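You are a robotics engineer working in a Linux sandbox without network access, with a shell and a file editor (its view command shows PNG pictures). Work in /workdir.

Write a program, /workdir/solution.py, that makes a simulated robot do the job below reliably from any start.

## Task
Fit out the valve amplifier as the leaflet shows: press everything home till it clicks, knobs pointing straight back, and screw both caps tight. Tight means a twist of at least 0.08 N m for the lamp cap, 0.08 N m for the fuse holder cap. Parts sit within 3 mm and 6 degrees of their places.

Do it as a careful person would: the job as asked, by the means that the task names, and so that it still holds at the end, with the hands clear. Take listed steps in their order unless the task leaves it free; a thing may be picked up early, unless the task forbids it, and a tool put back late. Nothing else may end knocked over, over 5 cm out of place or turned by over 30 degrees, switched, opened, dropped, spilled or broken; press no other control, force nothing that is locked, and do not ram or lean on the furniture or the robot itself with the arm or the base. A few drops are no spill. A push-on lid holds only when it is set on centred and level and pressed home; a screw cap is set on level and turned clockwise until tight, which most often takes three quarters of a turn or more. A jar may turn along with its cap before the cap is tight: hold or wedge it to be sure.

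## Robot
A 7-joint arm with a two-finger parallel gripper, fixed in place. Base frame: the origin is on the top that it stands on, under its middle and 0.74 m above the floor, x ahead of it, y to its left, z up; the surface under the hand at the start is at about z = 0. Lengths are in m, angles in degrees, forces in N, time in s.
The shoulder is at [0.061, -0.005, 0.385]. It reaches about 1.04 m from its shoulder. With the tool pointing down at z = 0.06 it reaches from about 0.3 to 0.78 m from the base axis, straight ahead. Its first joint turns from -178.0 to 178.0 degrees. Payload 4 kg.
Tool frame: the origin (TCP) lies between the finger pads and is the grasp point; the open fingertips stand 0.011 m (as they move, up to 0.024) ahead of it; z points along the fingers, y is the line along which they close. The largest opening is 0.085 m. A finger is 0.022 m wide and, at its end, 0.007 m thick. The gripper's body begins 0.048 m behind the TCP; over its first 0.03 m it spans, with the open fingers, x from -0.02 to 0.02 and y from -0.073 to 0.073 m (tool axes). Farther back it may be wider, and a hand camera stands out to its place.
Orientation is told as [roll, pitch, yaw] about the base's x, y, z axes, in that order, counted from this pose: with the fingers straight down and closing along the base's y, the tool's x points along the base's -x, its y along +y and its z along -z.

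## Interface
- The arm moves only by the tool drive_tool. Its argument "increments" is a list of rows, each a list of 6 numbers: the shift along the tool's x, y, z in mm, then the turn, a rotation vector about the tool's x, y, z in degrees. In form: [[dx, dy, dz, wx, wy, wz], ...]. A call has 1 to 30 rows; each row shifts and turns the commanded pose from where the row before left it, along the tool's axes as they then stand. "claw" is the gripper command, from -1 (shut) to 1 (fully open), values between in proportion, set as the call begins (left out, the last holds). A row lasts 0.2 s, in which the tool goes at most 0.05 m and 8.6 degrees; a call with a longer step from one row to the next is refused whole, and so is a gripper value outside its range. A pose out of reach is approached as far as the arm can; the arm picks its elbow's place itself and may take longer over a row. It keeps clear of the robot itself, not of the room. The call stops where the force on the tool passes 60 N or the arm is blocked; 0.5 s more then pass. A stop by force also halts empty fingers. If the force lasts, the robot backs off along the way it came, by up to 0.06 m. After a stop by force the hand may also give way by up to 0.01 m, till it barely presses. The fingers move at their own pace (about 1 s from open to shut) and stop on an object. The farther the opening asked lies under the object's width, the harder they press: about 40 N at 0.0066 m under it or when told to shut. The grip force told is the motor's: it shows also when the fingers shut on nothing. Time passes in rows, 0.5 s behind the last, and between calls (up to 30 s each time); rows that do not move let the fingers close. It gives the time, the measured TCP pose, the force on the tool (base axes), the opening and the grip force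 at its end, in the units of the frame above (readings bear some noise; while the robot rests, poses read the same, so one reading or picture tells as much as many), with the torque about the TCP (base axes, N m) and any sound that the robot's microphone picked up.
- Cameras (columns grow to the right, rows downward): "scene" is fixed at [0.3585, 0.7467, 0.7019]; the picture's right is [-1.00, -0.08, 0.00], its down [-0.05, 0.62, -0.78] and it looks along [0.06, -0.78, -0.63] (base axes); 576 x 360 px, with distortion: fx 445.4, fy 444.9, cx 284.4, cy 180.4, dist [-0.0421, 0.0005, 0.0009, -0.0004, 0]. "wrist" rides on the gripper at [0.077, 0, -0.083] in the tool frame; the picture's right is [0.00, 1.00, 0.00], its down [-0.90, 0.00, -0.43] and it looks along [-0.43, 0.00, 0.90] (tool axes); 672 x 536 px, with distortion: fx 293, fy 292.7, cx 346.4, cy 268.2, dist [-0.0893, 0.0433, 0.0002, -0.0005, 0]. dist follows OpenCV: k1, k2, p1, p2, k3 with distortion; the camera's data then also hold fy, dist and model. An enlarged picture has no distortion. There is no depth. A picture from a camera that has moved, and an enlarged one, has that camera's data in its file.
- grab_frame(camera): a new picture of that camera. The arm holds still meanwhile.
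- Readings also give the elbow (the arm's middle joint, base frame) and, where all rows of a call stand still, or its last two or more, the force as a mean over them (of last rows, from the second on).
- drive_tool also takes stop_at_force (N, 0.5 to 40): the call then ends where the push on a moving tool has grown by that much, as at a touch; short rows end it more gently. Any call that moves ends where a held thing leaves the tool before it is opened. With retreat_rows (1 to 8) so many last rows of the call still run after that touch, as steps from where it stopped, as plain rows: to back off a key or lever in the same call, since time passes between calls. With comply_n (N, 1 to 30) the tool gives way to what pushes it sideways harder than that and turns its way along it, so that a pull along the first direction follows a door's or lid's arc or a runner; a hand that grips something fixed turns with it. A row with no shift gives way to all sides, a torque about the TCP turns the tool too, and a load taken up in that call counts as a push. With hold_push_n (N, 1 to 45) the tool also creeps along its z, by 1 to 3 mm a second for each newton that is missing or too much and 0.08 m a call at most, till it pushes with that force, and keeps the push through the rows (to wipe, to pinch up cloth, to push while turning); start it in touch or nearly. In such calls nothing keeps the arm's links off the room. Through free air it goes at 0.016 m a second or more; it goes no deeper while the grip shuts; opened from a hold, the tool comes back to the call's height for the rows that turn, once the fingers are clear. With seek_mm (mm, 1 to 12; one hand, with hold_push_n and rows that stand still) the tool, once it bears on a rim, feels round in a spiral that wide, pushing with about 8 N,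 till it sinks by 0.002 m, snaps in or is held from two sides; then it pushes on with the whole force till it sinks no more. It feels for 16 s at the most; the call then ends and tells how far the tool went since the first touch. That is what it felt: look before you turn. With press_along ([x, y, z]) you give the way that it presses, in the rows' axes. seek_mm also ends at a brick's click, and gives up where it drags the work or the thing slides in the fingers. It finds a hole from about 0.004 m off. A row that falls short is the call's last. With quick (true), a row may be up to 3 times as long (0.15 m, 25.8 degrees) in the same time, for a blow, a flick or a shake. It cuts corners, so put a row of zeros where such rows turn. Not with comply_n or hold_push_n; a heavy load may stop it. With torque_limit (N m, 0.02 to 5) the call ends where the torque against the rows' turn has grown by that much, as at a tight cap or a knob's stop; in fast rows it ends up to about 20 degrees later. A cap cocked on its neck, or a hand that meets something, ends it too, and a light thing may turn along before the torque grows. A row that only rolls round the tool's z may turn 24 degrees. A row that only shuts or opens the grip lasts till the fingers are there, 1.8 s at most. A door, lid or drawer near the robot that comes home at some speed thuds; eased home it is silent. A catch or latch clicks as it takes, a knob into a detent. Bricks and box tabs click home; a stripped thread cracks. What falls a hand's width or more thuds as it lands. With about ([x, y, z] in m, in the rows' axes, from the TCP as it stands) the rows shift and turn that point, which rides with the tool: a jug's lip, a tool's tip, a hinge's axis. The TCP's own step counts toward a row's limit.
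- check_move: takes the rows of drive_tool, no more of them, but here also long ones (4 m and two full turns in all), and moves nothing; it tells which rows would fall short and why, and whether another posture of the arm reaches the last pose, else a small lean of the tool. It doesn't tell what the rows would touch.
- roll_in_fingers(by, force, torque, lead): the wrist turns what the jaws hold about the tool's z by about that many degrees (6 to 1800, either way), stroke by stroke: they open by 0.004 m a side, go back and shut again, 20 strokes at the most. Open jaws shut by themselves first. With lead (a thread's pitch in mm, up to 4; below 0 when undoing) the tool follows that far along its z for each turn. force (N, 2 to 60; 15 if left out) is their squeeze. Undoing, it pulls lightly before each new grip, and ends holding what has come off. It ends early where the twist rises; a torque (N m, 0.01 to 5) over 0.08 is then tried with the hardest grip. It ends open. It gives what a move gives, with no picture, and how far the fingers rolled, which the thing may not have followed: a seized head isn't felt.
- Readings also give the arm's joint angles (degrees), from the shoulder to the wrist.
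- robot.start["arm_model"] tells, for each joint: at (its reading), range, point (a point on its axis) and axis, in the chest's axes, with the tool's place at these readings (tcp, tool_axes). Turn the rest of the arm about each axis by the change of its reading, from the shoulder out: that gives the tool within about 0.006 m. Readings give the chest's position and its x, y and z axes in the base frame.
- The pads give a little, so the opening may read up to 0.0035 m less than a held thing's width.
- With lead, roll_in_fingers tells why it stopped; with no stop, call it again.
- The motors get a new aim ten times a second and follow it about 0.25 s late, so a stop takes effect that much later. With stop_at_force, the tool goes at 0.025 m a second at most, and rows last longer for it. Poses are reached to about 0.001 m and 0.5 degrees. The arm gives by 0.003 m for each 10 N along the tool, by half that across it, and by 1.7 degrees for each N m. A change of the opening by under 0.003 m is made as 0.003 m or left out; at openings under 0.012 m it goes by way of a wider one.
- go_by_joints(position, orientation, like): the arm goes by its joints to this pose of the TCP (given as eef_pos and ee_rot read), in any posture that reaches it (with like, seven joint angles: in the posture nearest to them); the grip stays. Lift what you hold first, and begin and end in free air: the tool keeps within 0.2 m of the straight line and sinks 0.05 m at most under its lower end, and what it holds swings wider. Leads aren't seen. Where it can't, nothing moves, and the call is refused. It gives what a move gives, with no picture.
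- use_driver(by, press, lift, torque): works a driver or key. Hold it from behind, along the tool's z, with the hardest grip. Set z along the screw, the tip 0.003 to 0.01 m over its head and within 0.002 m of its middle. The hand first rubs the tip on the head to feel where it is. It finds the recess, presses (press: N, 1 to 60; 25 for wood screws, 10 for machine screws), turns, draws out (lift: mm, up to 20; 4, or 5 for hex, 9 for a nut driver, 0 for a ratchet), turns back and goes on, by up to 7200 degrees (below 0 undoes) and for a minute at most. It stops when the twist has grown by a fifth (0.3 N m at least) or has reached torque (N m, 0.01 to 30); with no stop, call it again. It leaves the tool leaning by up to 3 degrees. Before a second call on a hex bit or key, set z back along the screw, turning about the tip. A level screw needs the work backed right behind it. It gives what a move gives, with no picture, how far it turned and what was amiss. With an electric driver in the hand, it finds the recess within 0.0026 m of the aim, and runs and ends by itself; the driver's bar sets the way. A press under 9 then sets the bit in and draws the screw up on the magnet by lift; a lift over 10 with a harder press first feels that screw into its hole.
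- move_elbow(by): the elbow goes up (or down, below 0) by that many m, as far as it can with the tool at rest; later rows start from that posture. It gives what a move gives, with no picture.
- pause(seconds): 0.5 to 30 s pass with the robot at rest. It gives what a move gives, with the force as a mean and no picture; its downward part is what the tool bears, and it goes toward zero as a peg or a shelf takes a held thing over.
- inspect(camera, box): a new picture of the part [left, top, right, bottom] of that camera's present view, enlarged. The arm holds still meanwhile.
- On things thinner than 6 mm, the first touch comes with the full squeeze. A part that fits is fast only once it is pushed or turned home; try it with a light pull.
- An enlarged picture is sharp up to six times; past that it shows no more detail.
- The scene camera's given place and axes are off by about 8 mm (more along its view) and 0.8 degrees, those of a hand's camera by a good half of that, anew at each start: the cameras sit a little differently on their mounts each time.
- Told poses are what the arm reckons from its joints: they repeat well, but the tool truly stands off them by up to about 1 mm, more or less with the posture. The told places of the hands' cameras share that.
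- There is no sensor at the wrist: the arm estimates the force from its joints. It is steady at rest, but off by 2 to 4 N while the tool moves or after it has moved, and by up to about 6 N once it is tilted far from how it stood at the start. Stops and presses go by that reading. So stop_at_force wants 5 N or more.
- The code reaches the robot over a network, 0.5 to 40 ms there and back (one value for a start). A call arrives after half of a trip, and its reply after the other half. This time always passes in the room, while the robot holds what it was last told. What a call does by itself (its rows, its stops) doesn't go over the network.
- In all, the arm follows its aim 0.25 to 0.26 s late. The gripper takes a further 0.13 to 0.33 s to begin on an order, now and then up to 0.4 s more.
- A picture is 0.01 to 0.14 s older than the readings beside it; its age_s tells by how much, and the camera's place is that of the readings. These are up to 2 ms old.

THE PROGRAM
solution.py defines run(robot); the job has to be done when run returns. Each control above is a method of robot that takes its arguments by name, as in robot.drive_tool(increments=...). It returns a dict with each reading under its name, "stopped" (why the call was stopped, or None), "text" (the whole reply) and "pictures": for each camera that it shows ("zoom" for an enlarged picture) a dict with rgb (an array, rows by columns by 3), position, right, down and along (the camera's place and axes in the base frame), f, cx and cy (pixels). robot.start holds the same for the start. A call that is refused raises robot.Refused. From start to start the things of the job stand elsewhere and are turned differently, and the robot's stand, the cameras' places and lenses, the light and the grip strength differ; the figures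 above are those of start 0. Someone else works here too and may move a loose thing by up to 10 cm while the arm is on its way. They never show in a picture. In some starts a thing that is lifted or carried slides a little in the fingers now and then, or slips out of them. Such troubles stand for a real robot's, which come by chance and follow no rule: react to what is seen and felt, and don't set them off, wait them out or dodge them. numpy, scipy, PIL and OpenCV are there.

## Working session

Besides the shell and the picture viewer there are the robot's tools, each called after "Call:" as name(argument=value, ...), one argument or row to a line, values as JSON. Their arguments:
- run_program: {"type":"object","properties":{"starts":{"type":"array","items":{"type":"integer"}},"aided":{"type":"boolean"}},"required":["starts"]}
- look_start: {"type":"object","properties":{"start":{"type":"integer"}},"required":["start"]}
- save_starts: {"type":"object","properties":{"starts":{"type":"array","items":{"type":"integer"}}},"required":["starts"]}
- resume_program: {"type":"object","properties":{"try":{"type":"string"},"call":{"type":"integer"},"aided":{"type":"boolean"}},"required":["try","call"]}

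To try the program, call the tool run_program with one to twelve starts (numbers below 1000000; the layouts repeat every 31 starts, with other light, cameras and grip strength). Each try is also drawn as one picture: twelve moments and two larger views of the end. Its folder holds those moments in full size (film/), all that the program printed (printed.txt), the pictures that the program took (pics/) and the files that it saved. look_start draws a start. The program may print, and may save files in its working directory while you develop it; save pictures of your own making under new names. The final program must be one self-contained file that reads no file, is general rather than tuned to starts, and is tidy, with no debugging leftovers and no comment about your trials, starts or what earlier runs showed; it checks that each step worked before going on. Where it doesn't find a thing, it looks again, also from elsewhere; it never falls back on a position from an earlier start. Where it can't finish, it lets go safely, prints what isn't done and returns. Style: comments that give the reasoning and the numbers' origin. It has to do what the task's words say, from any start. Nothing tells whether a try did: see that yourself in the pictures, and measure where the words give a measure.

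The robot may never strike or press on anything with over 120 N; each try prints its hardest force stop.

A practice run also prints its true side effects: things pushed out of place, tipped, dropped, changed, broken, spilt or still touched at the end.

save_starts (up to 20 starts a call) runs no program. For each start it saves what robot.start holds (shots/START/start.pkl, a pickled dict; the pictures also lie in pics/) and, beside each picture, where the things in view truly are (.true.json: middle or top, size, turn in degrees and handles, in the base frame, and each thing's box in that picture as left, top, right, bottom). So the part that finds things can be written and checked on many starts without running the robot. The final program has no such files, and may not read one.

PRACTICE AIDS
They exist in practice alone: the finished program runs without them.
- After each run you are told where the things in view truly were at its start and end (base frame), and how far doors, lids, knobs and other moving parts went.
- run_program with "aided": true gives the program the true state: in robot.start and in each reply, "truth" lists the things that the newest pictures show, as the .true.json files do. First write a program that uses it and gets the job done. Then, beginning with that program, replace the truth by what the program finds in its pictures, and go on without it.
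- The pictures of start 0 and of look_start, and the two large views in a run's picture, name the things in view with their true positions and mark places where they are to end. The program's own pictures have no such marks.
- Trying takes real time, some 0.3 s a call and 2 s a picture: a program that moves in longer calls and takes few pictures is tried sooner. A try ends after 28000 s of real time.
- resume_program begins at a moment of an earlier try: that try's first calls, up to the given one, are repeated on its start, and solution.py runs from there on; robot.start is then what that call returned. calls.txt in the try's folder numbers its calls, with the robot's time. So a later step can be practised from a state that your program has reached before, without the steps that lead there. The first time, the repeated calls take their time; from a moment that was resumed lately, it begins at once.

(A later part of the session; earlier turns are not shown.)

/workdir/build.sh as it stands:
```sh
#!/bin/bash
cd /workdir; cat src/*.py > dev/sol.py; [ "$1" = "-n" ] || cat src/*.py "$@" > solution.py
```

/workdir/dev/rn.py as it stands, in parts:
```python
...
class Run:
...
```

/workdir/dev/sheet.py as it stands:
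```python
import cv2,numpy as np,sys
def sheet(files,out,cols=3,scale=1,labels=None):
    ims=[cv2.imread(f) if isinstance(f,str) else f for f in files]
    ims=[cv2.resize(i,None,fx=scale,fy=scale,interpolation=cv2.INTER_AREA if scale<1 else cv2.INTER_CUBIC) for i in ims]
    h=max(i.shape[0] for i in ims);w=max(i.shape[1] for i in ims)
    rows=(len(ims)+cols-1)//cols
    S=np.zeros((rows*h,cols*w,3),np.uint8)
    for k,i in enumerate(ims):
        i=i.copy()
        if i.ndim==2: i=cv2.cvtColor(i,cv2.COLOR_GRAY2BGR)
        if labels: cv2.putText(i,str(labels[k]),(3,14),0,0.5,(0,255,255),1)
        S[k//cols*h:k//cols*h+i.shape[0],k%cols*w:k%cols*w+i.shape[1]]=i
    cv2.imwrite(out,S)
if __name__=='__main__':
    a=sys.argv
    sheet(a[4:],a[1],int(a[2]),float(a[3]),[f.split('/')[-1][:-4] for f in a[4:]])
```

```bash
cd /workdir; cat src/35_parts.py src/57_finding.py
```

```text
@dataclass(eq=False)
class Kind:
    """A kind of part. All are turned shapes; a part's frame has its origin at the foot (the end
    that goes in) and z toward the top. A knob's x is its pointer."""
    name: str
    profile: list  # (radius, height) from the foot to the top
    rims: list     # (radius, height) of the circles that show as edges
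    bands: list    # (tint, from height, to height)

    def __post_init__(self):
        self.radii, self.heights = np.array(self.profile, float).T
        self.length, self.radius = self.heights[-1], self.radii.max()
        self.spacing = self.radius / 5
        self.rim_edges = joined([ring(0, 0, z, r, self.spacing) for r, z in self.rims])
        # Points along the closed profile, with their normals: radius, height, outward, upward.
        corners, contour = np.array([(0, 0), *self.profile, (0, self.length)], float), []
        for a, b in zip(corners, corners[1:]):
            count = int(np.ceil(norm(b - a) / self.spacing))
            contour += [(*(a + (b - a) * (k + 0.5) / count), *(unit(b - a)[::-1] * [1, -1]))
                        for k in range(count)]
        self.contour = np.array(contour)
        skin = []  # points and normals all over the surface, and the band that each is in
        for r, z, outward, upward in self.contour:
            points = ring(0, 0, z, r, self.spacing)[0]
            band = next((k for k, (_, low, high) in enumerate(self.bands) if low <= z <= high), -1)
            skin.append((points, unit(points * [1, 1, 0]) * outward + UP * upward,
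                         np.full((len(points), 1), band)))
        self.skin = joined(skin)
        levels = np.unique(np.r_[self.heights, np.arange(0, self.length, 7)])
        self.hull = np.vstack([ring(0, 0, z, self.radius_at(z - 1e-6, z + 1e-6), 7)[0] for z in levels])
        self.balls = clustered(np.c_[self.hull, np.zeros(len(self.hull))])

    def radius_at(self, *heights):
        return np.max([np.interp(z, self.heights, self.radii, 0, 0) for z in heights], 0)

    def solids(self, pose):
        """Cylinders that enclose the part, one from each step of the profile to the next."""
        steps = [0, *self.heights[1:][np.diff(self.heights) == 0], self.length]
        return [Rod(pose, 0, 0, self.radius_at(*np.linspace(low + 0.1, high - 0.1, 9)), low, high)
                for low, high in zip(steps, steps[1:])]

    def shape(self, pose=Pose()):
        return Turned(pose, self.radii, self.heights)

    def edges(self, eye):
        """Points and tangents of the rims, and of the two flanks as an eye there sees them."""
        r, z, outward, upward = self.contour[self.contour[:, 2] > 0.3].T
        facing = (r - upward / outward * (eye[2] / MM - z)) / max(norm(eye[:2]) / MM, 1e-3)
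        r, z, outward, upward, facing = (a[np.abs(facing) < 0.9, None]
                                         for a in (r, z, outward, upward, facing))
        sides = [heading(bearing(eye) + way * np.degrees(np.arccos(facing[:, 0]))) for way in (1, -1)]
        return joined([self.rim_edges] + [((r * side + z * UP) * MM, outward * UP - upward * side)
                                          for side in sides])


def valve(name, length):
    """The large valves differ only in length and in the colour of the base."""
    return functools.partial(
        Kind, name, [(9.8, 0), (9.8, 11), (16, 11), (16, 32), (14.2, 32), (14.2, length - 9),
                     (10, length - 3), (2, length)],
        [(16, 11.5), (16, 31.5), (12.6, 38.3), (12.6, length - 17.8)])


KNOB = Kind("knob", [(12.2, 0), (12.2, 2.5), (10.3, 2.5), (10.1, 18)],
            [(12.2, 1.2), (10, 18)], [(BLACK, 0, 18)])
FUSE = Kind("fuse", [(3.15, 0), (3.15, 32)],
            [(3.15, 0), (3.15, 6), (3.15, 26), (3.15, 32)], [(GREY, 0, 32)])
BULB = Kind("bulb", [(4.6, 0), (4.6, 13.5), (5, 13.5), (5.3, 15.5), (5.3, 21.5), (4.2, 25), (1.5, 26.5)],
            [(4.6, 0), (4.7, 13.5)], [(BRASS, 0, 13), (GREY, 14, 26.5)])
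FUSE_CAP = Kind("fuse cap", [(10.4, 0), (10.4, 20.4)],
                [(10.4, 0), (7.3, 0), (10.2, 20.4)], [(BLACK, 0, 20.4)])
LAMP_CAP = Kind("lamp cap", [(11.3, 0), (11.3, 22), (10.2, 22), (10, 24.5), (7.2, 28), (2, 30)],
                [(11.3, 0), (8.3, 0), (10.8, 22)], [(GREY, 0, 21), (RED, 22.5, 30)])
PREAMP = Kind("preamp valve", [(6.4, 0), (6.4, 7), (10.3, 7), (10.3, 47), (7.3, 52.3), (1.5, 55)],
              [(10, 7), (9, 14.5), (9, 37)], [(GREY, 12, 55)])
SHIELD = Kind("shield", [(14.4, 0), (14.4, 62)], [(14.4, 0), (14.4, 62), (6, 62)], [(GREY, 0, 62)])
POWER = valve("power valve", 81)([(BLACK, 11, 32), (GREY, 36, 81)])
RECTIFIER = valve("rectifier", 91)([(RUST, 11, 32), (GREY, 36, 91)])


@dataclass(eq=False)
class Seat:
    """A place for a part on a fixture. The heights are those of the part's foot."""
    kind: Kind
    fixture: Fixture
    at: tuple
    mouth: float  # where it begins to go in or on
    snug: float   # where it stops going by itself
    home: float   # where it ends up


# The job, in the leaflet's order. The heights were felt out with the parts in the hand.
SEATS = ([Seat(KNOB, CHASSIS, at, 65, 56.3, 55) for at in SHAFTS]
         + [Seat(FUSE, CHASSIS, FUSE_HOLDER, 76, 52, 52), Seat(BULB, CHASSIS, LAMP_HOLDER, 66, 53.3, 52),
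            Seat(FUSE_CAP, CHASSIS, FUSE_HOLDER, 84, 71, 68.7),
            Seat(LAMP_CAP, CHASSIS, LAMP_HOLDER, 78, 61.1, 58.8)]
         + [Seat(PREAMP, CHASSIS, at, 70, 59, 53) for at in PREAMP_SOCKETS]
         + [Seat(SHIELD, CHASSIS, at, 108, 62, 52.3) for at in PREAMP_SOCKETS]
         + [Seat(kind, CHASSIS, at, 64.4, 61.9, 53.3)
            for kind, at in zip((POWER, POWER, RECTIFIER), BIG_SOCKETS)])
CAPS = (FUSE_CAP, LAMP_CAP)

# Where the parts are kept, unless they have toppled.
STORES = ([Seat(KNOB, TRAY, at, 8, 8, 8)
           for at in ((-68, 18), (-6, 18), (56, 18), (-56, -25), (6, -25), (68, -25))]
          + [Seat(FUSE, TRAY, FUSE_HOLE, 18, 8, 8), Seat(BULB, TRAY, BULB_HOLE, 18, 8, 8),
             Seat(FUSE_CAP, TRAY, (-22, -70), 8, 8, 8), Seat(LAMP_CAP, TRAY, (-70, -70), 8, 8, 8)]
          + [Seat(SHIELD, TRAY, (x, 68), 8, 8, 8) for x in (-65, 0, 65)]
          + [Seat(PREAMP, RACK, at, 20, 13, 13) for at in SMALL_HOLES]
          + [Seat(kind, RACK, at, 20, 9, 9) for kind, at in zip((POWER, POWER, RECTIFIER), LARGE_HOLES)])


@dataclass(eq=False)
class Part:
    kind: Kind
    pose: Pose
    seat: Seat = None      # on the chassis, once it has been put there
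    clicked: bool = False

    @property
    def middle(self):
        return self.pose.place([0, 0, self.kind.length / 2 * MM])

    @property
    def top(self):
        return self.pose.place([0, 0, self.kind.length * MM])

    @property
    def lying(self):
        return abs(self.pose.axis[2]) < 0.7

    @property
    def upright(self):
        return self.pose.axis[2] >= 0.7


# --------------------------------------------------------------------------------------
# Finding parts
# --------------------------------------------------------------------------------------

UPSIDE_DOWN = about(Y, 180.0)


def end_for_end(kind, pose):
    return pose @ Pose([0, 0, kind.length * MM], UPSIDE_DOWN)


def part_edges(kind, others):
    """The `edges` function of fit_edges for a part; what is in sight is worked out once."""
    in_view = {}

    def edges(picture, pose):
        if picture not in in_view:
            points, tangents = kind.edges(pose.local(picture.pose.pos))
            shown = in_sight([kind.shape(pose)] + others, pose.place(points), picture.pose.pos)
            in_view[picture] = points[shown], tangents[shown]
        return in_view[picture]
    return edges


def tint_share(pictures, kind, pose, others):
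    """How far the faces that the pictures show have the kind's colours (0 to 1). Shiny faces
    mirror the bench where they are seen at a slant, so those count for little."""
    points, normals, bands = (column[::5] for column in kind.skin)
    points, normals, bands = pose.place(points), normals @ pose.rot.T, bands[:, 0]
    found, total = np.zeros((2, len(kind.bands)))
    for picture in pictures:
        px, facing = picture.project(points), dot(normals, unit(picture.pose.pos - points))
        use = np.flatnonzero((facing > 0.2) & (bands >= 0) & picture.shows(px))
        if len(use):
            use = use[in_sight([kind.shape(pose)] + others, points[use], picture.pose.pos)]
            tints = sample(picture.tints, px[use]) / 255
            for band, (tint, _, _) in enumerate(kind.bands):
                weight = facing[use] ** 3 * (bands[use] == band)
                found[band] += weight @ tints[:, tint]
                total[band] += weight.sum()
    weight = np.sqrt(total)
    return float(np.sqrt(found / np.maximum(total, 1e-9)) @ weight / max(weight.sum(), 1e-9)) ** 2


@dataclass
class Sighting:
    part: Part
    edges: float  # the share of its edges that the pictures show
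    tints: float  # the share of its faces that have the right colour

    @property
    def score(self):
        return self.edges * self.tints


def fit_part(pictures, kind, pose, others, shift=2.0, rise=0.3, lean=0.5, swing=5.0):
    """Fits a part to pictures, from a pose whose place is known to about `shift` and `rise` (mm)
    and whose slope and yaw are known to about `lean` and `swing`."""
    part = Part(kind, pose)
    across = unit(np.cross(UP, pose.axis)) if part.lying else X
    axes = np.array([across * lean, UP * swing if part.lying else Y * lean])

    def moved(x):
        return pose.turned(turn(x[3:] @ axes), part.middle).shifted(x[:3] * MM)

    x, support = fit_edges(pictures, lambda x, picture: (moved(x), picture.pose), part_edges(kind, others),
                           [shift, shift, rise, 1, 1], (3 * shift, 1, 0.6, 0.6), search=True)
    return Sighting(Part(kind, moved(x)), support, tint_share(pictures, kind, moved(x), others))


def fit_either_way(pictures, kind, pose, bench, others):
    """Fits a part from a rough pose, with either end as its top."""
    fits = []
    for way in (pose, end_for_end(kind, pose)):
        rough = fit_part(pictures, kind, way, [], shift=2.5, rise=1, lean=3, swing=8).part
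        if rough.lying:
            way = bench.lay_down(kind, rough.middle, bearing(rough.pose.axis))
            fits.append(fit_part(pictures, kind, way, others, shift=1, rise=0.7, lean=3, swing=3))
        else:
            fits.append(fit_part(pictures, kind, way, others))
    return max(fits, key=lambda fit: fit.score)


def fit_held(picture, load, grip_height, slide):
    """Fits a part to a picture of it in the hand. Between the pads it can only slide, mostly
    along its axis (by about `slide` mm), and swivel about the line along which they close."""
    pose = picture.tool @ load.pose
    closing, pivot = picture.tool.rot[:, 1], pose.place([0, 0, grip_height])
    axes = np.array([pose.axis, np.cross(closing, pose.axis), closing])

    def moved(x):
        return pose.turned(turn(x[3] * closing), pivot).shifted(x[:3] @ axes * MM)

    x, support = fit_edges([picture], lambda x, picture: (moved(x), picture.pose), part_edges(load.kind, []),
                           [slide, 1, 0.25, 3], (2 * slide + 2, 0.8, 0.5, 0.4), search=True)
    return Sighting(Part(load.kind, moved(x)), support, tint_share([picture], load.kind, moved(x), []))


def along_pointer(picture, pose):
    """A knob's pose turned so that x lies along the white bar on its top; None if none is seen.
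    The bar's own direction is used, because 0.3 mm of error in the middle would make 3 degrees."""
    light = picture.tone().mean(-1)

    def contrast(angles, asides):
        """How much lighter it is just inside both long sides of a bar 1.6 mm wide than outside."""
        along, across = heading(angles)[:, None, None], heading(angles + 90)[:, None, None]
        points = (np.arange(2.5, 8.3, 0.25)[:, None] * along + UP * (KNOB.length + 0.3)
                  + (asides[:, None] + [-1.05, -0.55, 0.55, 1.05])[..., None, None] * across)
        seen = sample(light, picture.project(pose.place(points * MM)))
        return np.sqrt(np.maximum(seen[:, [1, 2]] - seen[:, [0, 3]], 0)).mean(-1).prod(-1)

    angles, asides = grid(np.arange(0, 360, 3), np.arange(-1.2, 1.3, 0.15))
    rough = angles[contrast(angles, asides).argmax()]
    angles, asides = grid(rough + np.arange(-12, 12.1, 0.3), np.arange(-1.6, 1.61, 0.04))
    scores = contrast(angles, asides)
    if scores.max() < 0.35 or unit(picture.pose.pos - pose.pos) @ pose.axis < 0.3:
        return None
    return pose @ Pose(rot=about(UP, angles[scores > 0.9 * scores.max()].mean()))


def sharpest(pictures, point):
    """The pictures that show a point, the most detailed first."""
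    return sorted((p for p in pictures if p.shows(p.project(point))), key=lambda p: p.pixel_size(point))


class TintMap:
    """The tints over a plan of the bench, as the mean of all pictures in which nothing known is
    in the way. A thing shows sharply only in the layer at its own height."""
    STEP = 6 * MM

    def __init__(self, pictures, plan, bench):
        self.pictures, self.plan, self.bench = pictures, plan, bench
        self.ground = bench.ground(np.dstack([plan.xy, 0 * plan.xy[..., 0]]))
        # A fixture's body hides only what is lower. All else that is known is left out altogether.
        bodies = [solid for fixture, pose in bench.poses.items() for solid in fixture.slabs(pose)]
        known = [solid.corners() for solid in bench.things() if isinstance(solid, Rod)]
        known += [leaflet_solid(bench.leaflet, 2).corners()] if bench.leaflet else []
        self.covers = []  # for each pixel, the height below which it shows nothing of use
        for picture in pictures:
            cover = np.full(picture.open.shape, -1, np.float32)
            for box in sorted(bodies, key=lambda box: box.top):
                cover[picture.covered([box.corners()], 0) > 0] = box.top
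            cover[picture.covered(known + [ROBOT_STAND[0].corners()], MM) > 0] = 1
            self.covers.append(cover)
        self.layer = functools.cache(self.layer)

    def layer(self, level):
        """Tints (0 to 1) this many steps above the ground, and how many pictures show each cell."""
        points = np.dstack([self.plan.xy, self.ground + level * self.STEP])
        total, views = 0, 0
        for picture, cover in zip(self.pictures, self.covers):
            px = picture.project(points)
            seen = picture.shows(px) & (sample(cover, px) < points[..., 2] + MM)
            total, views = total + sample(picture.tints, px) * (seen / 255)[..., None], views + seen
        return (total / np.maximum(views, min(1.5, len(self.pictures)))[..., None]).astype(np.float32), views

    def foreign(self, level, breadth):
        """Cells of the bare bench where all pictures show something unknown, at least so broad.
        Deep shade on wood looks like rust."""
        tints, views = self.layer(level)
        cells = ((tints[..., WOOD] + tints[..., RUST] < 0.2) & (views > 1)
                 & (self.ground < self.bench.level + MM))
        disc = cv2.getStructuringElement(cv2.MORPH_ELLIPSE, (int(breadth / self.plan.cell) | 1,) * 2)
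        return cv2.morphologyEx(cells.astype(np.uint8), cv2.MORPH_OPEN, disc)

    def bare(self):
        """The squares in which nothing but the bench top is seen."""
        wood = (self.layer(0)[0][..., WOOD] > 0.6) & (self.ground < self.bench.level + MM)
        squares, hits = np.unique(np.round(self.plan.xy[wood] / SQUARE), axis=0, return_counts=True)
        return set(map(tuple, squares[hits > 0.85 * (SQUARE / self.plan.cell) ** 2]))

    def mean_at(self, points, weights, tint):
        """For each cell, the weighted mean of a tint at these offsets from it."""
        half = int(np.abs(points[:, :2]).max() / self.plan.cell) + 1
        column, row = np.round(points[:, :2] / self.plan.cell).astype(int).T + half
        levels, mean = np.round(points[:, 2] / self.STEP).astype(int), 0
        for level in np.unique(levels):
            kernel = np.zeros((2 * half + 1,) * 2, np.float32)
            np.add.at(kernel, (row, column), weights * (levels == level) / weights.sum())
            mean = mean + cv2.filter2D(self.layer(level)[0][..., tint], -1, kernel,
                                       borderType=cv2.BORDER_CONSTANT)
        return mean

    def match(self, kind, pose):
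        """For each cell, how much it looks like the part in this pose: the right tints on the
        faces that look up, and no grey in a ring around them."""
        points, facing, bands = pose.place(kind.skin[0]), kind.skin[1] @ pose.rot[2], kind.skin[2][:, 0]
        uppermost = points[:, 2] > Part(kind, pose).middle[2]
        shares = [self.mean_at(points[use], facing[use] ** 2, tint)
                  for band, (tint, _, _) in enumerate(kind.bands)
                  if (use := (bands == band) & (facing > 0.5) & uppermost).any()]
        if not shares:
            return np.zeros_like(self.ground)
        rim = np.abs(facing) < 0.3
        around = (points + 4 * MM * kind.skin[1] @ pose.rot.T)[rim & uppermost | rim & Part(kind, pose).lying]
        return np.prod(np.abs(shares), 0) ** (1 / len(shares)) - 0.7 * self.mean_at(around, np.ones(len(around)), GREY)

    def candidates(self, kind, most):
        """Rough poses at the likeliest places for a part: lying, upright or upside down."""
        lying = [Pose([0, 0, kind.radius * MM], about(UP, yaw) @ about(Y, 90.0))
                 @ Pose([0, 0, -kind.length / 2 * MM]) for yaw in np.arange(0, 360, 12.0)]
        found, cluttered = [], cv2.dilate(self.foreign(1, 0.04), np.ones((7, 7)))
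        for poses, count in ((lying, most), ([Pose(), end_for_end(kind, Pose())], most // 2)):
            scores = np.array([self.match(kind, pose) for pose in poses])
            best = scores.max(0) * (1 - 0.4 * cluttered)  # plugs in the cable case look like valves
            cells = self.plan.peaks(scores.max(0) - 0.12, kind.radius * MM, 4 * count)
            for cell in sorted(cells, key=lambda cell: -best[cell])[:count]:
                pose = poses[scores[:, cell[0], cell[1]].argmax()]
                found.append((pose.shifted([*self.plan.xy[cell], self.ground[cell]]), best[cell]))
        return found

    def sightings(self, kind, most=5):
        """The candidates for a part after fitting them either way round, best first."""
        others, found = self.bench.things(), []
        for pose, match in self.candidates(kind, most):
            pictures = sharpest(self.pictures, Part(kind, pose).middle)[:6]
            found.append(fit_either_way(pictures, kind, pose, self.bench, others))
            found[-1].tints *= match
        return sorted(found, key=lambda s: -s.score)


class Clutter:
    """A solid for whatever else lies about (the cloth, the cable case): the space that looks
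    foreign from all sides, in three layers. None of it was seen to be taller than 45 mm."""
    LAYERS = ((1, 12 * MM), (3, 26 * MM), (5, 45 * MM))  # TintMap level, and top

    def __init__(self, tint_map):
        self.plan, self.level, cells, layers = tint_map.plan, tint_map.bench.level, 1, []
        for level, _ in self.LAYERS:
            cells = cells * tint_map.foreign(level, 9 * MM)
            layers.append(cv2.distanceTransform(1 - cells, cv2.DIST_L2, 5)
                          - cv2.distanceTransform(cells, cv2.DIST_L2, 5))
        self.aside = np.minimum(np.dstack(layers) * np.float32(self.plan.cell), 0.3)

    def distance(self, points):
        index = self.plan.index(points)
        inside = np.clip(index, 0, self.plan.count - 1)
        beyond = norm(index - inside)[..., None] * self.plan.cell
        aside = np.maximum(sample(self.aside, inside), np.where(beyond > 0, beyond, -1))
        above = points[..., 2:] - self.level - [top for _, top in self.LAYERS]
        return functools.reduce(np.minimum, np.moveaxis(outside(aside, above), -1, 0))
```

```bash
cd /workdir; python3 dev/rn.py 4 0.6 20:28 732 740 804 820 864 870 923 927; cat src/70_survey.py
```

```text
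# --------------------------------------------------------------------------------------
# Surveying the bench
# --------------------------------------------------------------------------------------

# Scores that tell a true fit from a chance one.
CALIBRATED, FIXTURE_SEEN, PART_SEEN, STRAY_SEEN = 0.55, 0.42, 0.08, 0.14
CLOSE_RADIUS = 0.125  # of the ball that a close-up of an area takes in: a whole tray
# Large parts are sought first, so that they are not taken for small ones.
SEARCH_ORDER = (RECTIFIER, POWER, SHIELD, PREAMP, LAMP_CAP, KNOB, FUSE_CAP, BULB, FUSE)


class Surveyor:
    """Keeps the bench's record true to what the wrist camera sees."""

    def __init__(self, mover):
        self.mover, self.arm, self.bench = mover, mover.arm, mover.bench

    def find_chassis(self):
        """Finds the chassis from high up, calibrates the camera on it, and finds the leaflet."""
        bench = self.bench
        for side in (15, 55, -25, 95, -65):
            middle = SHOULDER * [1, 1, 0] + 0.3 * heading(side)
            with contextlib.suppress(Trouble):
                self.mover.look(middle, 0.62, slanted(5, side), dips=[-12])
            overview = self.arm.picture()
            pose, support = search_fixture([overview], CHASSIS, Plan(middle, 0.45, 3 * MM), bench.level)
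            if support > FIXTURE_SEEN:
                bench.move(CHASSIS, pose)
                if pictures := self.calibrate():
                    bench.leaflet = search_leaflet([overview] + pictures, bench.row()) or bench.leaflet
                    return
        raise Trouble("the chassis was not found")

    def calibrate(self):
        """Rolling the tool shows the camera's offset across it, leaning shows the offset along it.
        Gives the pictures taken, or None if they don't agree."""
        bench, row, pictures = self.bench, self.bench.row(), []
        for along, slant, side, roll in ((-60, 30, 180, -100), (0, 10, 0, -100), (60, 30, 0, 0),
                                         (0, 22, -90, 0), (-60, 30, 180, 100), (60, 25, 0, 100)):
            point = row.place(np.array([along, -15, CHASSIS.top]) * MM)
            sides = row.yaw + side + np.array([0, -30, 30, -60, 60])
            spins = bearing(point - SHOULDER) + 180 + roll + np.array([0, -20, 20, -40, 40])
            with contextlib.suppress(Trouble):
                self.mover.look(point, 0.28, slanted(slant, sides), spins)
                pictures.append(self.arm.picture())
        if len(pictures) < 4:
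            return None
        mount_error, pose, support = calibrate(pictures, bench.poses[CHASSIS], bench.part_solids())
        if support < CALIBRATED:
            return None
        bench.move(CHASSIS, pose)
        bench.level = pose.pos[2]
        plate = np.vstack([picture.colours(CHASSIS.face(pose)) for picture in pictures])
        self.arm.calibration.mount_error = mount_error
        self.arm.calibration.plate_rgb = tuple(np.median(plate, 0))
        return pictures

    def views(self, point, radius, distance, slant, bearings, wide=True):
        """Wide pictures and close-ups of the ball about a point, from each of the bearings."""
        wides, closes = [], []
        for side in bearings:
            try:
                self.mover.look(point, distance, slanted(slant, side + np.array([0, -20, 20])))
            except Dropped:
                raise
            except Trouble:
                continue
            wides += [self.arm.picture()] if wide else []
            closes.append(self.arm.close_up(point, radius))
        return wides, closes

    def missing(self):
        """How many parts of each kind are not accounted for."""
        known = self.bench.parts + [self.mover.load] * bool(self.mover.load)
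        return (collections.Counter(seat.kind for seat in SEATS)
                - collections.Counter(part.kind for part in known))

    def places(self):
        """Where to look for things: beside the chassis's ends, on it, and then all around it."""
        for fixture, x in ((RACK, -0.32), (TRAY, 0.32)):
            yield self.bench.poses[fixture].pos if fixture in self.bench.poses else self.bench.row().place([x, 0, 0])
        for x, y in ((0, 0), (0.25, -0.25), (-0.25, -0.25), (0.3, 0.25), (-0.3, 0.25), (0.55, 0), (-0.55, 0)):
            yield self.bench.row().place([x, y, 0])

    def search(self, first=None, needed=None):
        """Looks at one area after another till a part of the needed kind is known, or all parts."""
        areas = []
        for point in itertools.chain([] if first is None else [first], self.places()):
            if areas and (not self.missing() or self.bench.loose(needed)):
                break
            if all(norm((point - plan.middle)[:2]) > 0.05 for _, plan in areas):
                areas += self.study(point)
            if RACK in self.bench.poses and TRAY in self.bench.poses:
                self.find_strays([area for area in areas if area[0]])
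                areas = [([], plan) for _, plan in areas]

    def study(self, point):
        """Looks at an area from four sides, and checks the fixtures and the parts that belong there.
        Gives a list of the areas looked at: their pictures and their plans."""
        bench = self.bench
        point = np.r_[point[:2], bench.level + 0.015]
        wide, close = self.views(point, CLOSE_RADIUS, 0.31, 19, bench.row().yaw + np.array([45, 135, 225, 315]))
        plan = Plan(point, 0.26, 2 * MM)
        if len(wide) < 2:
            return []
        moved = [fixture for fixture in (CHASSIS, RACK, TRAY) if self.locate(fixture, plan, wide, close)]
        for part in [part for part in bench.parts if not part.seat]:
            pictures = sharpest(close, part.middle)
            if len(pictures) > 2 and not self.confirm(part, pictures, lean=2):
                bench.parts.remove(part)
        for fixture in (RACK, TRAY):
            if fixture in bench.poses and norm((bench.poses[fixture].pos - point)[:2]) < 0.05:
                self.check_store(fixture, close)
        areas = [(wide + close, plan)]
        for fixture in moved:
            if norm((bench.poses[fixture].pos - point)[:2]) >= 0.05:
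                areas += self.study(bench.poses[fixture].pos)
        return areas

    def locate(self, fixture, plan, wide, close):
        """Updates a fixture's pose if the pictures should show it. Tells whether it is newly there."""
        bench, old = self.bench, self.bench.poses.get(fixture)
        if old and norm((old.pos - plan.middle)[:2]) > 0.12 + max(fixture.size) / 2 * MM:
            return False
        others = [solid for other, pose in bench.poses.items() if other is not fixture
                  for solid in other.solids(pose)] + bench.part_solids()
        pose, support = fit_fixture(wide, fixture, old, others) if old else (None, 0)
        anew = support < FIXTURE_SEEN or face_share(wide, fixture, pose) < 0.4
        if anew:
            pose, support = search_fixture(wide, fixture, plan, bench.level, others)
            if support < FIXTURE_SEEN:
                if fixture is CHASSIS:
                    self.find_chassis()
                return False
            if old and abs(wrap(pose.yaw - old.yaw)) > 90:  # the outline is alike both ways round
                pose = pose @ HALF_TURN
        if norm((pose.pos - plan.middle)[:2]) < 0.05:
            pose = fit_fixture(close, fixture, pose, others, shift=1)[0]
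        bench.move(fixture, pose)
        return anew

    def check_store(self, fixture, pictures):
        """Looks for missing parts where they are kept. On first sight these also show which way
        round the fixture stands."""
        bench, trials = self.bench, []
        first_sight = not any(part.kind is seat.kind for part in bench.parts
                              for seat in STORES if seat.fixture is fixture)
        for pose in [bench.poses[fixture], bench.poses[fixture] @ HALF_TURN][:1 + first_sight]:
            bench.poses[fixture] = pose
            seats = [seat for seat in STORES
                     if seat.fixture is fixture and self.missing()[seat.kind] and bench.vacant(seat)]
            # Parts lean a little in their holes, the slimmer the more.
            trials.append((pose, [fit_part(pictures, seat.kind, bench.place(seat, seat.home), bench.things(),
                                           lean=0.3 + (seat.mouth - seat.home) / seat.kind.radius)
                                  for seat in seats]))
        bench.poses[fixture], sightings = max(trials, key=lambda trial: sum(s.score for s in trial[1]))
        for sighting in sorted(sightings, key=lambda s: -s.score):
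            if sighting.score > PART_SEEN and self.missing()[sighting.part.kind]:
                bench.parts.append(sighting.part)
                self.read_pointer(sighting.part, pictures)

    def find_strays(self, areas):
        """Finds missing parts anywhere in the areas, then notes what else lies there."""
        bench = self.bench
        for kind in SEARCH_ORDER:
            if not self.missing()[kind]:
                continue
            sightings = [s for area in areas for s in TintMap(*area, bench).sightings(kind)]
            for sighting in sorted(sightings, key=lambda s: -s.score)[:self.missing()[kind] + 2]:
                taken = distance_to(bench.part_solids(), sighting.part.middle) < 0
                if self.missing()[kind] and sighting.score > PART_SEEN / 2 and not taken:
                    self.examine(sighting.part)
        for pictures, plan in areas:
            tint_map = TintMap(pictures, plan, bench)
            bench.clutter = [old for old in bench.clutter if norm(old.plan.middle - plan.middle) > 0.1]
            bench.clutter.append(Clutter(tint_map))
            bench.bare |= tint_map.bare()

    def examine(self, part):
        """Takes close looks at what may be a part, toward both its ends, and notes it if it is."""
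        along = bearing(part.pose.axis) if part.lying else self.bench.row().yaw
        _, pictures = self.views(part.middle, 0.02 + part.kind.length / 2 * MM, 0.26, 35,
                                 along + np.array([0, 90, 180]), wide=False)
        if len(pictures) < 3:
            pictures += self.views(part.middle, 0.06, 0.3, 14, along + np.array([-70, 160, 20]), wide=False)[1]
        sighting = fit_either_way(pictures, part.kind, part.pose, self.bench, self.bench.things())
        if sighting.score > STRAY_SEEN and len(pictures) > 1:
            self.bench.parts.append(sighting.part)
            self.read_pointer(sighting.part, pictures)

    def confirm(self, part, pictures, **spreads):
        """Whether the pictures show a known part about where it should be; refines its pose if so."""
        sighting = fit_part(pictures, part.kind, part.pose, self.bench.things(part), **spreads)
        if sighting.score > PART_SEEN:
            part.pose = sighting.part.pose
            self.read_pointer(part, pictures)
        return sighting.score > PART_SEEN

    def glance(self, part, **spreads):
        """The same from where the hand is. A part that isn't there is struck from the record."""
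        picture = self.arm.close_up(part.middle, 0.015 + part.kind.length / 2 * MM)
        if not self.confirm(part, [picture], **spreads):
            self.bench.parts.remove(part)
            raise Trouble(f"the {part.kind.name} is not where it should be", part.middle)

    @staticmethod
    def read_pointer(part, pictures):
        if part.kind is KNOB:
            poses = (along_pointer(picture, part.pose) for picture in sharpest(pictures, part.top))
            part.pose = next(filter(None, poses), part.pose)
```

View /workdir/view/a.png

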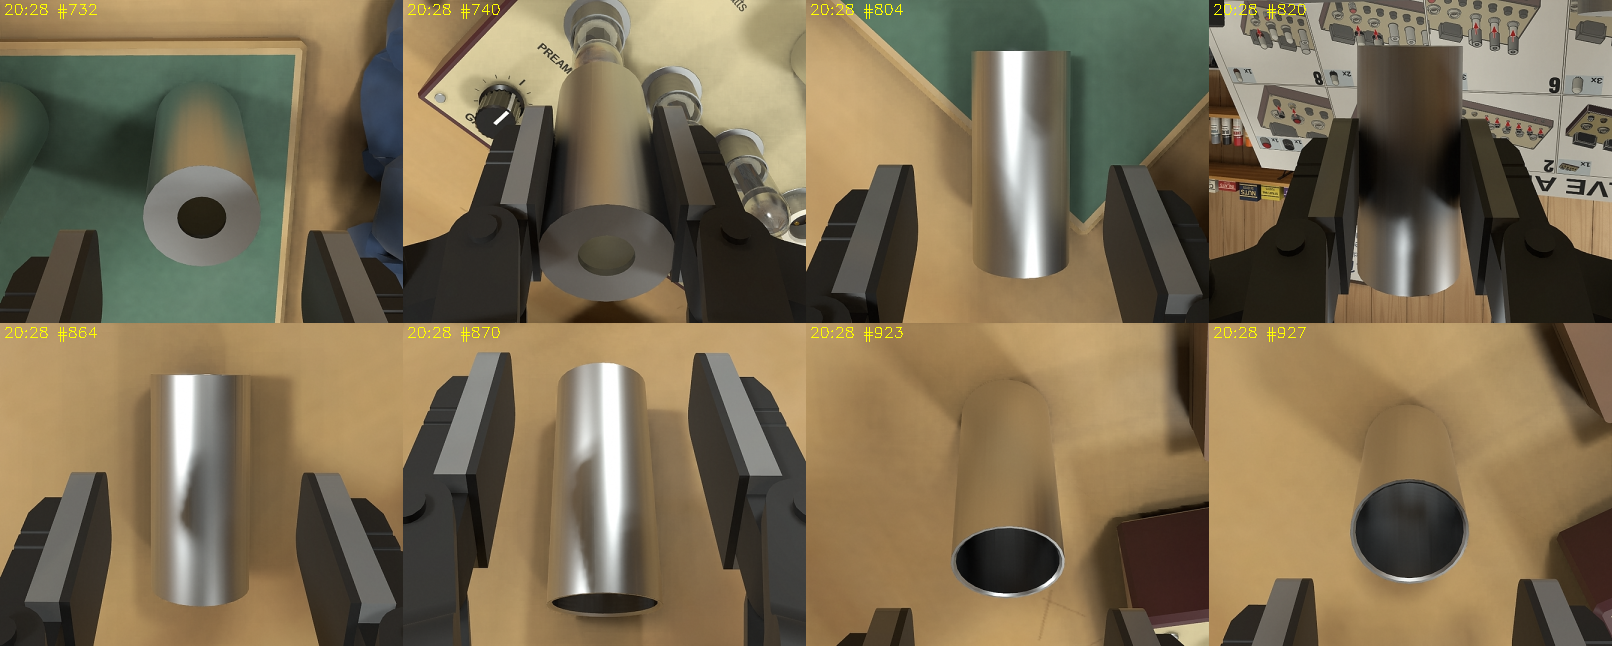

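```bash
cd /workdir; cat src/25_pictures.py; sed -n 1,125p src/40_vision.py
```

```text
# --------------------------------------------------------------------------------------
# Pictures
# --------------------------------------------------------------------------------------

# The wrist camera as it is told, in the tool's frame (columns: right, down, along).
CAMERA_MOUNT = Pose([0.077, 0, -0.083], about(Y, -25.47) @ about(UP, 90))

# Colours are judged after the chassis's cream plate has been balanced to PLATE_RGB. A hue is
# 100 * log(red / green) and 100 * log(blue / green); shade moves it along the line given here.
PLATE_RGB = np.array([175, 170, 137])
HUES = {"grey": ((-7, 4), (5, -12)), "brass": ((10, -62), (38, -160)), "rust": ((40, -42), (55, -65)),
        "red": ((75, 0), (170, 0)), "bench": ((13, -32), (40, -88)), "rack": ((18, -19), (33, -48)),
        "felt": ((-19, -22), (-45, -17)), "cloth": ((-21, 24), (-65, 70)),
        "maroon": ((28, 0), (55, -15)), "plate": ((3, -24), (8, -32))}
GREY, BRASS, RUST, RED, WOOD, BLACK = range(6)  # a picture's tints; wood is bench or rack
HUE_RANGE = 170


@functools.cache
def hue_table():
    """For each hue, how like it is to each of HUES (0 to 1)."""
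    steps = np.arange(-HUE_RANGE, HUE_RANGE + 1)
    hues = np.stack(np.meshgrid(steps, steps, indexing="ij"), -1)[:, :, None]
    start, end = np.moveaxis(np.array(list(HUES.values()), float), 1, 0)
    share = np.clip(dot(hues - start, end - start) / dot(end - start, end - start), 0, 1)
    likeness = np.exp(-norm(hues - start - share[..., None] * (end - start)) / 3)
    return (likeness / likeness.sum(-1, keepdims=True)).astype(np.float32)


def sample(image, px):
    """Bilinear samples of an image at pixel places of any array shape; 0 outside it."""
    flat = px.reshape(-1, 2).astype(np.float32)
    padded = np.zeros((-(-max(len(flat), 1) // 256) * 256, 2), np.float32)
    padded[:len(flat)] = flat
    values = cv2.remap(image, padded.reshape(-1, 256, 2), None, cv2.INTER_LINEAR)
    return values.reshape(len(padded), -1)[:len(flat)].reshape(px.shape[:-1] + image.shape[2:])


@dataclass
class Calibration:
    mount_error: Pose = field(default_factory=Pose)  # takes the told camera pose to the true one
    plate_rgb: tuple = tuple(PLATE_RGB)              # the plate's colour in today's light

    def balanced(self, rgb):
        return (rgb * (PLATE_RGB / self.plate_rgb)).astype(np.float32)

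    def likeness(self, rgb):
        """How like each of HUES these colours are."""
        logs = 100 * np.log(self.balanced(rgb) + 5)  # the 5 keeps grain from colouring dark places
        red, blue = (np.clip(logs[..., k] - logs[..., 1], -HUE_RANGE, HUE_RANGE).round().astype(int)
                     for k in (0, 2))
        return hue_table()[red + HUE_RANGE, blue + HUE_RANGE]


class Picture:
    """A picture from the wrist camera, taken with the fingers `width` apart. What it shows
    within `margin` of the fingers is not used."""

    def __init__(self, data, calibration, width, margin=3 * MM):
        self.rgb, self.calibration = np.asarray(data["rgb"]), calibration
        axes = np.stack([data["right"], data["down"], data["along"]], -1)
        self.told = Pose(data["position"], Rotation.from_matrix(axes).as_matrix())
        self.tool = self.told @ CAMERA_MOUNT.inverse()
        self.focal = np.array([data["f"], data.get("fy", data["f"])])
        self.centre = np.array([data["cx"], data["cy"]]) - 0.5  # told from the pixels' corners
        self.dist = np.array(data.get("dist", np.zeros(5)), float)
        self.size = np.array(self.rgb.shape[1::-1])
        hand = self.covered([self.tool.place(corners) for corners, _ in hand_blocks(width)[:12]], margin)
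        self.open = np.pad(255 * (1 - hand)[4:-4, 4:-4], 4)
        tone = self.tone()
        dx, dy = (cv2.Sobel(tone, -1, *order, scale=1 / 8) for order in ((1, 0), (0, 1)))
        self.tensor = np.dstack([dot(dx, dx), dot(dx, dy), dot(dy, dy)])
        self.grain = max(float(np.median(np.sqrt(self.tensor[..., 0] + self.tensor[..., 2]))), 0.03)

    @property
    def pose(self):
        return self.told @ self.calibration.mount_error

    def tone(self):
        """The square root of the brightness, which evens out edges in shade and in glare."""
        return cv2.GaussianBlur(np.sqrt(self.rgb.astype(np.float32)), (0, 0), 0.7)

    def tints(self):
        """For each pixel, how grey, brass, rust, red, wood and black it is (0 to 255)."""
        rgb = cv2.GaussianBlur(self.rgb.astype(np.float32), (0, 0), 0.8)
        like = self.calibration.likeness(rgb)
        black = like[..., GREY] * np.clip((85 - self.calibration.balanced(rgb)[..., 1]) / 30, 0, 1)
        wood = like[..., WOOD] + like[..., WOOD + 1]
        return (255 * np.dstack([like[..., :WOOD], wood, black])).astype(np.uint8)

    def project(self, points, pose=None):
        local = (pose or self.pose).local(points)
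        xy = np.clip(local[..., :2] / np.maximum(local[..., 2:], 1e-3), -3, 3)
        if self.dist.any():
            k1, k2, p1, p2 = self.dist[:4]
            r2 = np.minimum(dot(xy, xy), 3)[..., None]
            xy = xy * (1 + k1 * r2 + k2 * r2 ** 2 + 2 * (xy @ [p2, p1])[..., None]) + r2 * [p2, p1]
        return xy * self.focal + self.centre

    def pixel_size(self, point):
        return self.pose.local(point)[..., 2] / self.focal[0]

    def covered(self, bodies, margin):
        """Which pixels show one of these convex bodies, each given by its corners."""
        mask = np.zeros(self.rgb.shape[:2], np.uint8)
        for corners in bodies:
            points = (corners[:, None] + margin * np.vstack([np.eye(3), -np.eye(3)])).reshape(-1, 3)
            px = self.project(points[self.pose.local(points)[:, 2] > 5 * MM])
            if len(px) > 2:
                cv2.fillConvexPoly(mask, cv2.convexHull(px.round().astype(np.int32)), 1)
        return mask

    def shows(self, px):
        return sample(self.open, px) == 255

    def colours(self, points):
        """The colours of those points that lie in the picture."""
        px = self.project(points)
        return sample(self.rgb, px[self.shows(px)])


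# --------------------------------------------------------------------------------------
# Finding and fitting edges
# --------------------------------------------------------------------------------------

def edge_normals(picture, points, tangents, pose=None):
    """Pixel places of edge points, and the unit normals of the edges there."""
    px = picture.project(points, pose)
    along = unit(picture.project(points + 0.1 * MM * tangents, pose) - px)
    return px, along[..., ::-1] * [1, -1]


def edge_strength(picture, px, normals):
    """How steeply the picture changes across the normals, less what it changes along the edges."""
    xx, xy, yy = np.moveaxis(sample(picture.tensor, px), -1, 0)
    nx, ny = np.moveaxis(normals, -1, 0)
    across = xx * nx * nx + 2 * xy * nx * ny + yy * ny * ny
    return np.sqrt(np.maximum(0, 3 * across - 2 * (xx + yy)))


class EdgeScan:
    """The edges that a picture shows within `reach` (mm) of a model's, along their normals."""

    def __init__(self, picture, state, x, edges, spread, reach):
        pose, camera = state(x, picture)
        points, tangents = edges(picture, pose)
        px, normals = edge_normals(picture, pose.place(points), tangents @ pose.rot.T, camera)
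        seen = picture.shows(px)
        self.count = seen.sum()
        if self.count < 4:
            return
        points, px, normals = points[seen], px[seen], normals[seen]
        self.per_mm = MM / np.median(picture.pixel_size(pose.place(points)))
        self.reach = max(reach * self.per_mm, 1.5)
        offsets = np.arange(-np.ceil(self.reach + 1), np.ceil(self.reach + 1) + 0.1, 0.5)
        strength = edge_strength(picture, px[:, None] + offsets[:, None] * normals[:, None],
                                 normals[:, None])
        before, here, after = strength[:, :-2], strength[:, 1:-1], strength[:, 2:]
        self.peaks = np.where((here > before) & (here >= after), here, 0)
        self.offsets = offsets[1:-1] + np.clip(
            0.25 * (after - before) / np.maximum(2 * here - before - after, 1e-9), -0.5, 0.5)
        self.weights = self.peaks ** 2 / (self.peaks ** 2 + (3 * picture.grain) ** 2)
        # Pixels that each point moves along its normal when a parameter changes by its spread.
        nudged = [state(x + step, picture) for step in np.diag(spread * 1e-3)]
        self.slopes = 1e3 * np.transpose([dot(picture.project(p.place(points), c) - px, normals)
                                          for p, c in nudged])

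    def nearest(self):
        """For each point, the offset (pixels) of the best edge near it, and its weight (0 to 1)."""
        best = (np.sqrt(self.peaks) * np.exp(-(self.offsets / self.reach) ** 2)).argmax(1)
        return self.offsets[np.arange(self.count), best], self.weights[np.arange(self.count), best]

    def agreement(self, steps, within):
        """For each step of the parameters, the weight of the points that land near an edge."""
        width = max(within * self.per_mm, 0.8) * 2
        columns = np.arange(self.weights.shape[1])
        near = np.minimum(self.weights[::2] @ np.exp(-((columns - columns[:, None]) / width) ** 2), 1)
        index = np.clip(2 * self.slopes[::2] @ steps.T + columns.mean() + 0.5, 0, columns[-1])
        return np.take_along_axis(near, index.astype(int), 1).sum(0)


def best_step(scans, size):
    """The step (in spreads) that lays most points on edges, by random trials that close in on the
    best ones. Unlike least squares it is not caught by streaks and flutes near the true edges."""
    random, steps = np.random.default_rng(0), np.zeros((1, size))
    for scatter, within in ((1, 0.9), (0.35, 0.6), (0.15, 0.4), (0.07, 0.3)):
        steps = np.resize(steps, (1500, size)) + scatter * random.normal(size=(1500, size))
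        score = sum(scan.agreement(steps, within) for scan in scans)
        steps = steps[np.argsort(-score * np.exp(-0.01 * dot(steps, steps)))[:30]]
    return steps[0]


def fit_edges(pictures, state, edges, spread, reaches, search=False):
    """Fits a model's edges to pictures, by weighted least squares with ever smaller reach.

    state(x, picture) gives the model's pose and the camera's for parameters x, which start at
    0 and are expected to stay within `spread`. edges(picture, pose) gives the points and
    tangents in sight, in the model's frame. `reaches` are the distances in mm that an edge may
    be off, round by round; with `search` the first round tries the whole spread.
    Returns x and the share of points that lie on an edge.
    """
    spread = np.asarray(spread, float)
    x, support = np.zeros(len(spread)), 0.0
    for number, reach in enumerate(reaches):
        scans = [EdgeScan(picture, state, x, edges, spread, reach) for picture in pictures]
        scans = [scan for scan in scans if scan.count >= 4]
        if not scans:
            return x, 0.0
        if search and number == 0:
            x = spread * best_step(scans, len(x))
            continue
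        rows, gaps, weights, hits = [], [], [], []
        for scan in scans:
            offsets, weight = scan.nearest()
            # Neighbouring points share their errors, so each counts as good to 2/3 of the reach.
            rows.append(scan.slopes / (scan.reach / 1.5))
            gaps.append(offsets / (scan.reach / 1.5))
            weights.append(weight)
            hits.append(weight * (np.abs(offsets) < max(0.4 * scan.per_mm, 1.0)))
        rows, gaps, weights = np.vstack(rows), np.concatenate(gaps), np.concatenate(weights)
        step = np.zeros(len(x))
        for _ in range(4):
            trusted = rows.T * (weights / (1 + (2 * (gaps - rows @ step)) ** 2))
            step = np.linalg.solve(trusted @ rows + np.eye(len(x)), trusted @ gaps - x / spread)
        x, support = x + step * spread, float(np.concatenate(hits).mean())
    return x, support


class Plan:
    """A level grid over part of the bench, onto which pictures are laid as if seen from above."""

    def __init__(self, middle, half, cell):
        self.middle, self.cell, self.low = middle, cell, middle[:2] - half
        self.count = int(round(2 * half / cell))
        steps = np.arange(self.count) * cell
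        self.xy = self.low + np.stack(np.meshgrid(steps, steps), -1)

    def index(self, points):
        """Column and row (as fractions) of points."""
        return (np.asarray(points)[..., :2] - self.low) / self.cell

    def lay(self, picture, z):
        """The picture's tones on the level plane at this height, and where it shows that plane."""
        px = picture.project(np.dstack([self.xy, np.full(self.xy.shape[:2], z)]))
        blur = 0.4 * self.cell / max(picture.pixel_size(np.r_[self.xy.mean((0, 1)), z]), 1e-5)
        tone = cv2.GaussianBlur(picture.tone(), (0, 0), np.clip(blur, 0.1, 3))
```

```bash
cd /workdir; grep -h "examine" runs/020_start*/ev.txt | cut -c1-150; cat dev/sv.py | head -40; cat dev/bn.py; head -c 700 shots/28/pics/000_scene.true.json 2>/dev/null || ls shots/28 shots/28/pics
```

```text
66 t102 examine shield (162 -330 22) LY-15/93 46/88 ok T(0.0 1.8 0.9)/89
75 t114 examine shield (125 -382 22) LY-59/92 48/88 ok T(0.3 1.8 0.2)/89
85 t135 examine preamp valve (542 269 11) LY-147/92 53/81 ok T(-0.7 2.8 0.6)/90
96 t157 examine bulb (261 -272 6) LY115/90 69/77 ok 
335 t479 examine bulb (186 -478 5) LY88/88 82/67 ok 
66 t96 examine rectifier (349 451 15) LY-87/92 77/80 ok T(-0.6 1.3 0.0)/92
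83 t122 examine power valve (305 632 15) LY0/92 78/85 ok T(-0.2 0.8 -0.5)/93
95 t149 examine shield (340 -173 22) LY-35/90 79/91 ok T(-0.9 0.9 0.2)/90
107 t166 examine shield (367 -106 21) LY179/89 82/87 ok T(-0.4 0.5 -0.2)/89
118 t190 examine preamp valve (195 429 10) LY109/90 76/85 ok T(-0.0 0.8 0.1)/90
134 t209 examine preamp valve (168 619 10) LY-98/90 70/84 ok T(0.0 1.2 0.5)/90
669 t955 examine preamp valve (191 436 10) LY115/89 73/86 ok T(0.1 1.1 -0.7)/90
68 t98 examine shield (368 -52 23) LY43/91 76/86 ok T(-0.7 1.5 1.7)/90
81 t125 examine preamp valve (225 417 11) LY166/90 74/84 ok T(-0.8 0.1 0.1)/90
92 t148 examine bulb (293 -229 5) LY-180/89 42/47 ok 
314 t446 examine bulb (285 -224 5) LY-179/88 67/52 ok 
353 t500 examine bulb (174 -224 5) LY180/88 93/72 ok 
66 t110 examine shield (358 -162 21) LY74/90 83/86 ok T(-1.2 -0.0 -0.1)/90
79 t140 examine preamp valve (245 526 10) LY168/89 71/90 ok T(-1.4 -0.3 -0.7)/90
92 t170 examine bulb (167 -316 4) LY-27/88 86/71 ok 
from sol import *
import pickle,glob,time,os
from sheet import sheet
RUNS={0:'015',10:'015',13:'015',16:'015',17:'015',19:'015',25:'015',28:'015',5:'016',9:'016',22:'016',26:'016'}
def loadrun(s,d=None):
    d=d or '../runs/%s_start%d/'%(RUNS[s],s)
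    st=pickle.load(open(d+'state.pkl','rb')); err=Calibration(Pose(*st['err']))
    bench=Bench()
    for f in (CHASSIS,TRAY,RACK): bench.poses[f]=Pose(*st['poses'][f.name])
    bench.level=bench.poses[CHASSIS].pos[2]
    raw=pickle.load(open(d+'pics.pkl','rb'))
    def pic(i):
        tag,key,w,p,tr=raw[i]; p=dict(p); p['rgb']=cv2.imdecode(p['png'],1)
        P=Picture(p,err,w); P.tag=tag; P.key=key; P.truth=tr; return P
    err.plate_rgb=tuple(st['plate']) if 'plate' in st else tuple(plate(bench,pic))
    return bench,raw,pic
def bgr(P): return P.rgb[...,::-1].copy()
def dots(im,P,pts,col=(0,0,255),r=10):
    for u,v in P.project(pts): cv2.circle(im,(int(u*16),int(v*16)),r,col,-1,cv2.LINE_AA,4)
    return im
def med(P,pts):
    px=P.project(pts); ok=P.shows(px)
    return np.median(sample(P.rgb,px[ok]),0) if ok.sum()>30 else None
def gridpts(pose,xs,ys,z):
    x,y=grid(xs,ys); return pose.place(np.c_[x,y,0*x+z]*MM)
def plate(b,pic): return np.median([med(pic(i),gridpts(b.poses[CHASSIS],np.arange(-180,180,5),np.arange(-90,40,5),52)) for i in range(1,7)],0)
from sv import *
KINDS={k.name:k for k in (KNOB,FUSE,BULB,FUSE_CAP,LAMP_CAP,PREAMP,SHIELD,POWER,RECTIFIER)}
def loadbench(s):
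    parts,poses,cl,lv,bare=pickle.load(open('bench%d.pkl'%s,'rb')); b=Bench(); b.level=lv; b.clutter=cl; sq,h=np.unique(np.round(np.array(bare)[:,:2]/SQUARE),axis=0,return_counts=True); b.bare=set(map(tuple,sq[h>0.85*225]))
    b.poses={f:Pose(*poses[f.name]) for f in (CHASSIS,TRAY,RACK)}; b.parts=[Part(KINDS[n],Pose(p,r)) for n,p,r in parts]; return b
def topview(b,res=0.002):
    x,y=np.meshgrid(np.arange(0.8,-0.1,-res),np.arange(0.8,-0.65,-res),indexing='ij'); im=np.zeros(x.shape+(3,),np.uint8)
    for z,v in ((6,70),(19,130),(35,200)):
        p=np.dstack([x,y,0*x+b.level+z*MM]); im[distance_to(b.clutter,p)<0]=(v,0,0)
    for z,v in ((4,50),(13,110),(30,160),(60,255)):
        p=np.dstack([x,y,0*x+b.level+z*MM]); im[distance_to(b.things()+ROBOT_STAND,p)<0]=(0,v,v)
    return im
if __name__=='__main__': sheet([topview(loadbench(s)) for s in RUNS],'../view/a.png',4,0.65,list(RUNS))
{"time_s": 0.0, "things": [{"name": "amplifier chassis", "centre": [0.28, 0.21, 0.057], "size": [0.38, 0.2, 0.114], "yaw": -90.0, "tilt": 0, "foot_top_z": [0.0, 0.114], "box": [186, 136, 380, 285]}, {"name": "preamp valve", "centre": [0.238, 0.582, 0.041], "size": [0.021, 0.021, 0.055], "yaw": -90.0, "tilt": 0, "foot_top_z": [0.013, 0.068], "box": [125, 290, 142, 315]}, {"name": "valve shield", "centre": [0.369, -0.054, 0.022], "size": [0.029, 0.029, 0.062], "yaw": 150.0, "tilt": 90, "foot_top_z": [0.008, 0.037], "box": [332, 146, 357, 160]}, {"name": "preamp valve", "centre": [0.238, 0.522, 0.041], "size": [0.021, 0.021, 0.055], "yaw": -90.0, "tilt": 0, "foot_top_z": [0.013, 0.068], "box": 
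```

```bash
cd /workdir; ./build.sh -n; cat > dev/e1.py <<'E'
from rn import *
ims=[]
for r,n,snap in (('20:0',66,None),('20:0',75,None),('20:26',95,None),('20:26',107,None),('20:28',68,None),('20:5',66,None)):
    R=Run(r); ks=sorted(k for k in R.files if k<=n)[-3:]
    ims+= [R.files[k] for k in ks]; print(r,ks)
sheet(ims,'/workdir/view/a.png',6,0.4)
E
cd dev; python3 e1.py; ls ../runs/020_start0/*.pkl
```

```text
20:0 [60, 63, 66]
20:0 [69, 72, 75]
20:26 [89, 92, 95]
20:26 [99, 104, 107]
20:28 [60, 63, 68]
20:5 [59, 63, 66]
../runs/020_start0/end.pkl
../runs/020_start0/p0278.pkl
../runs/020_start0/p0290.pkl
../runs/020_start0/p0656.pkl
../runs/020_start0/s0096.pkl
../runs/020_start0/s0335.pkl
../runs/020_start0/t0308.pkl
../runs/020_start0/t0624.pkl
../runs/020_start0/t0632.pkl
../runs/020_start0/t0671.pkl
../runs/020_start0/t0750.pkl
../runs/020_start0/t0769.pkl
../runs/020_start0/t0809.pkl
../runs/020_start0/t0828.pkl
../runs/020_start0/t0864.pkl
../runs/020_start0/t0884.pkl
../runs/020_start0/t0920.pkl
../runs/020_start0/t0941.pkl
```

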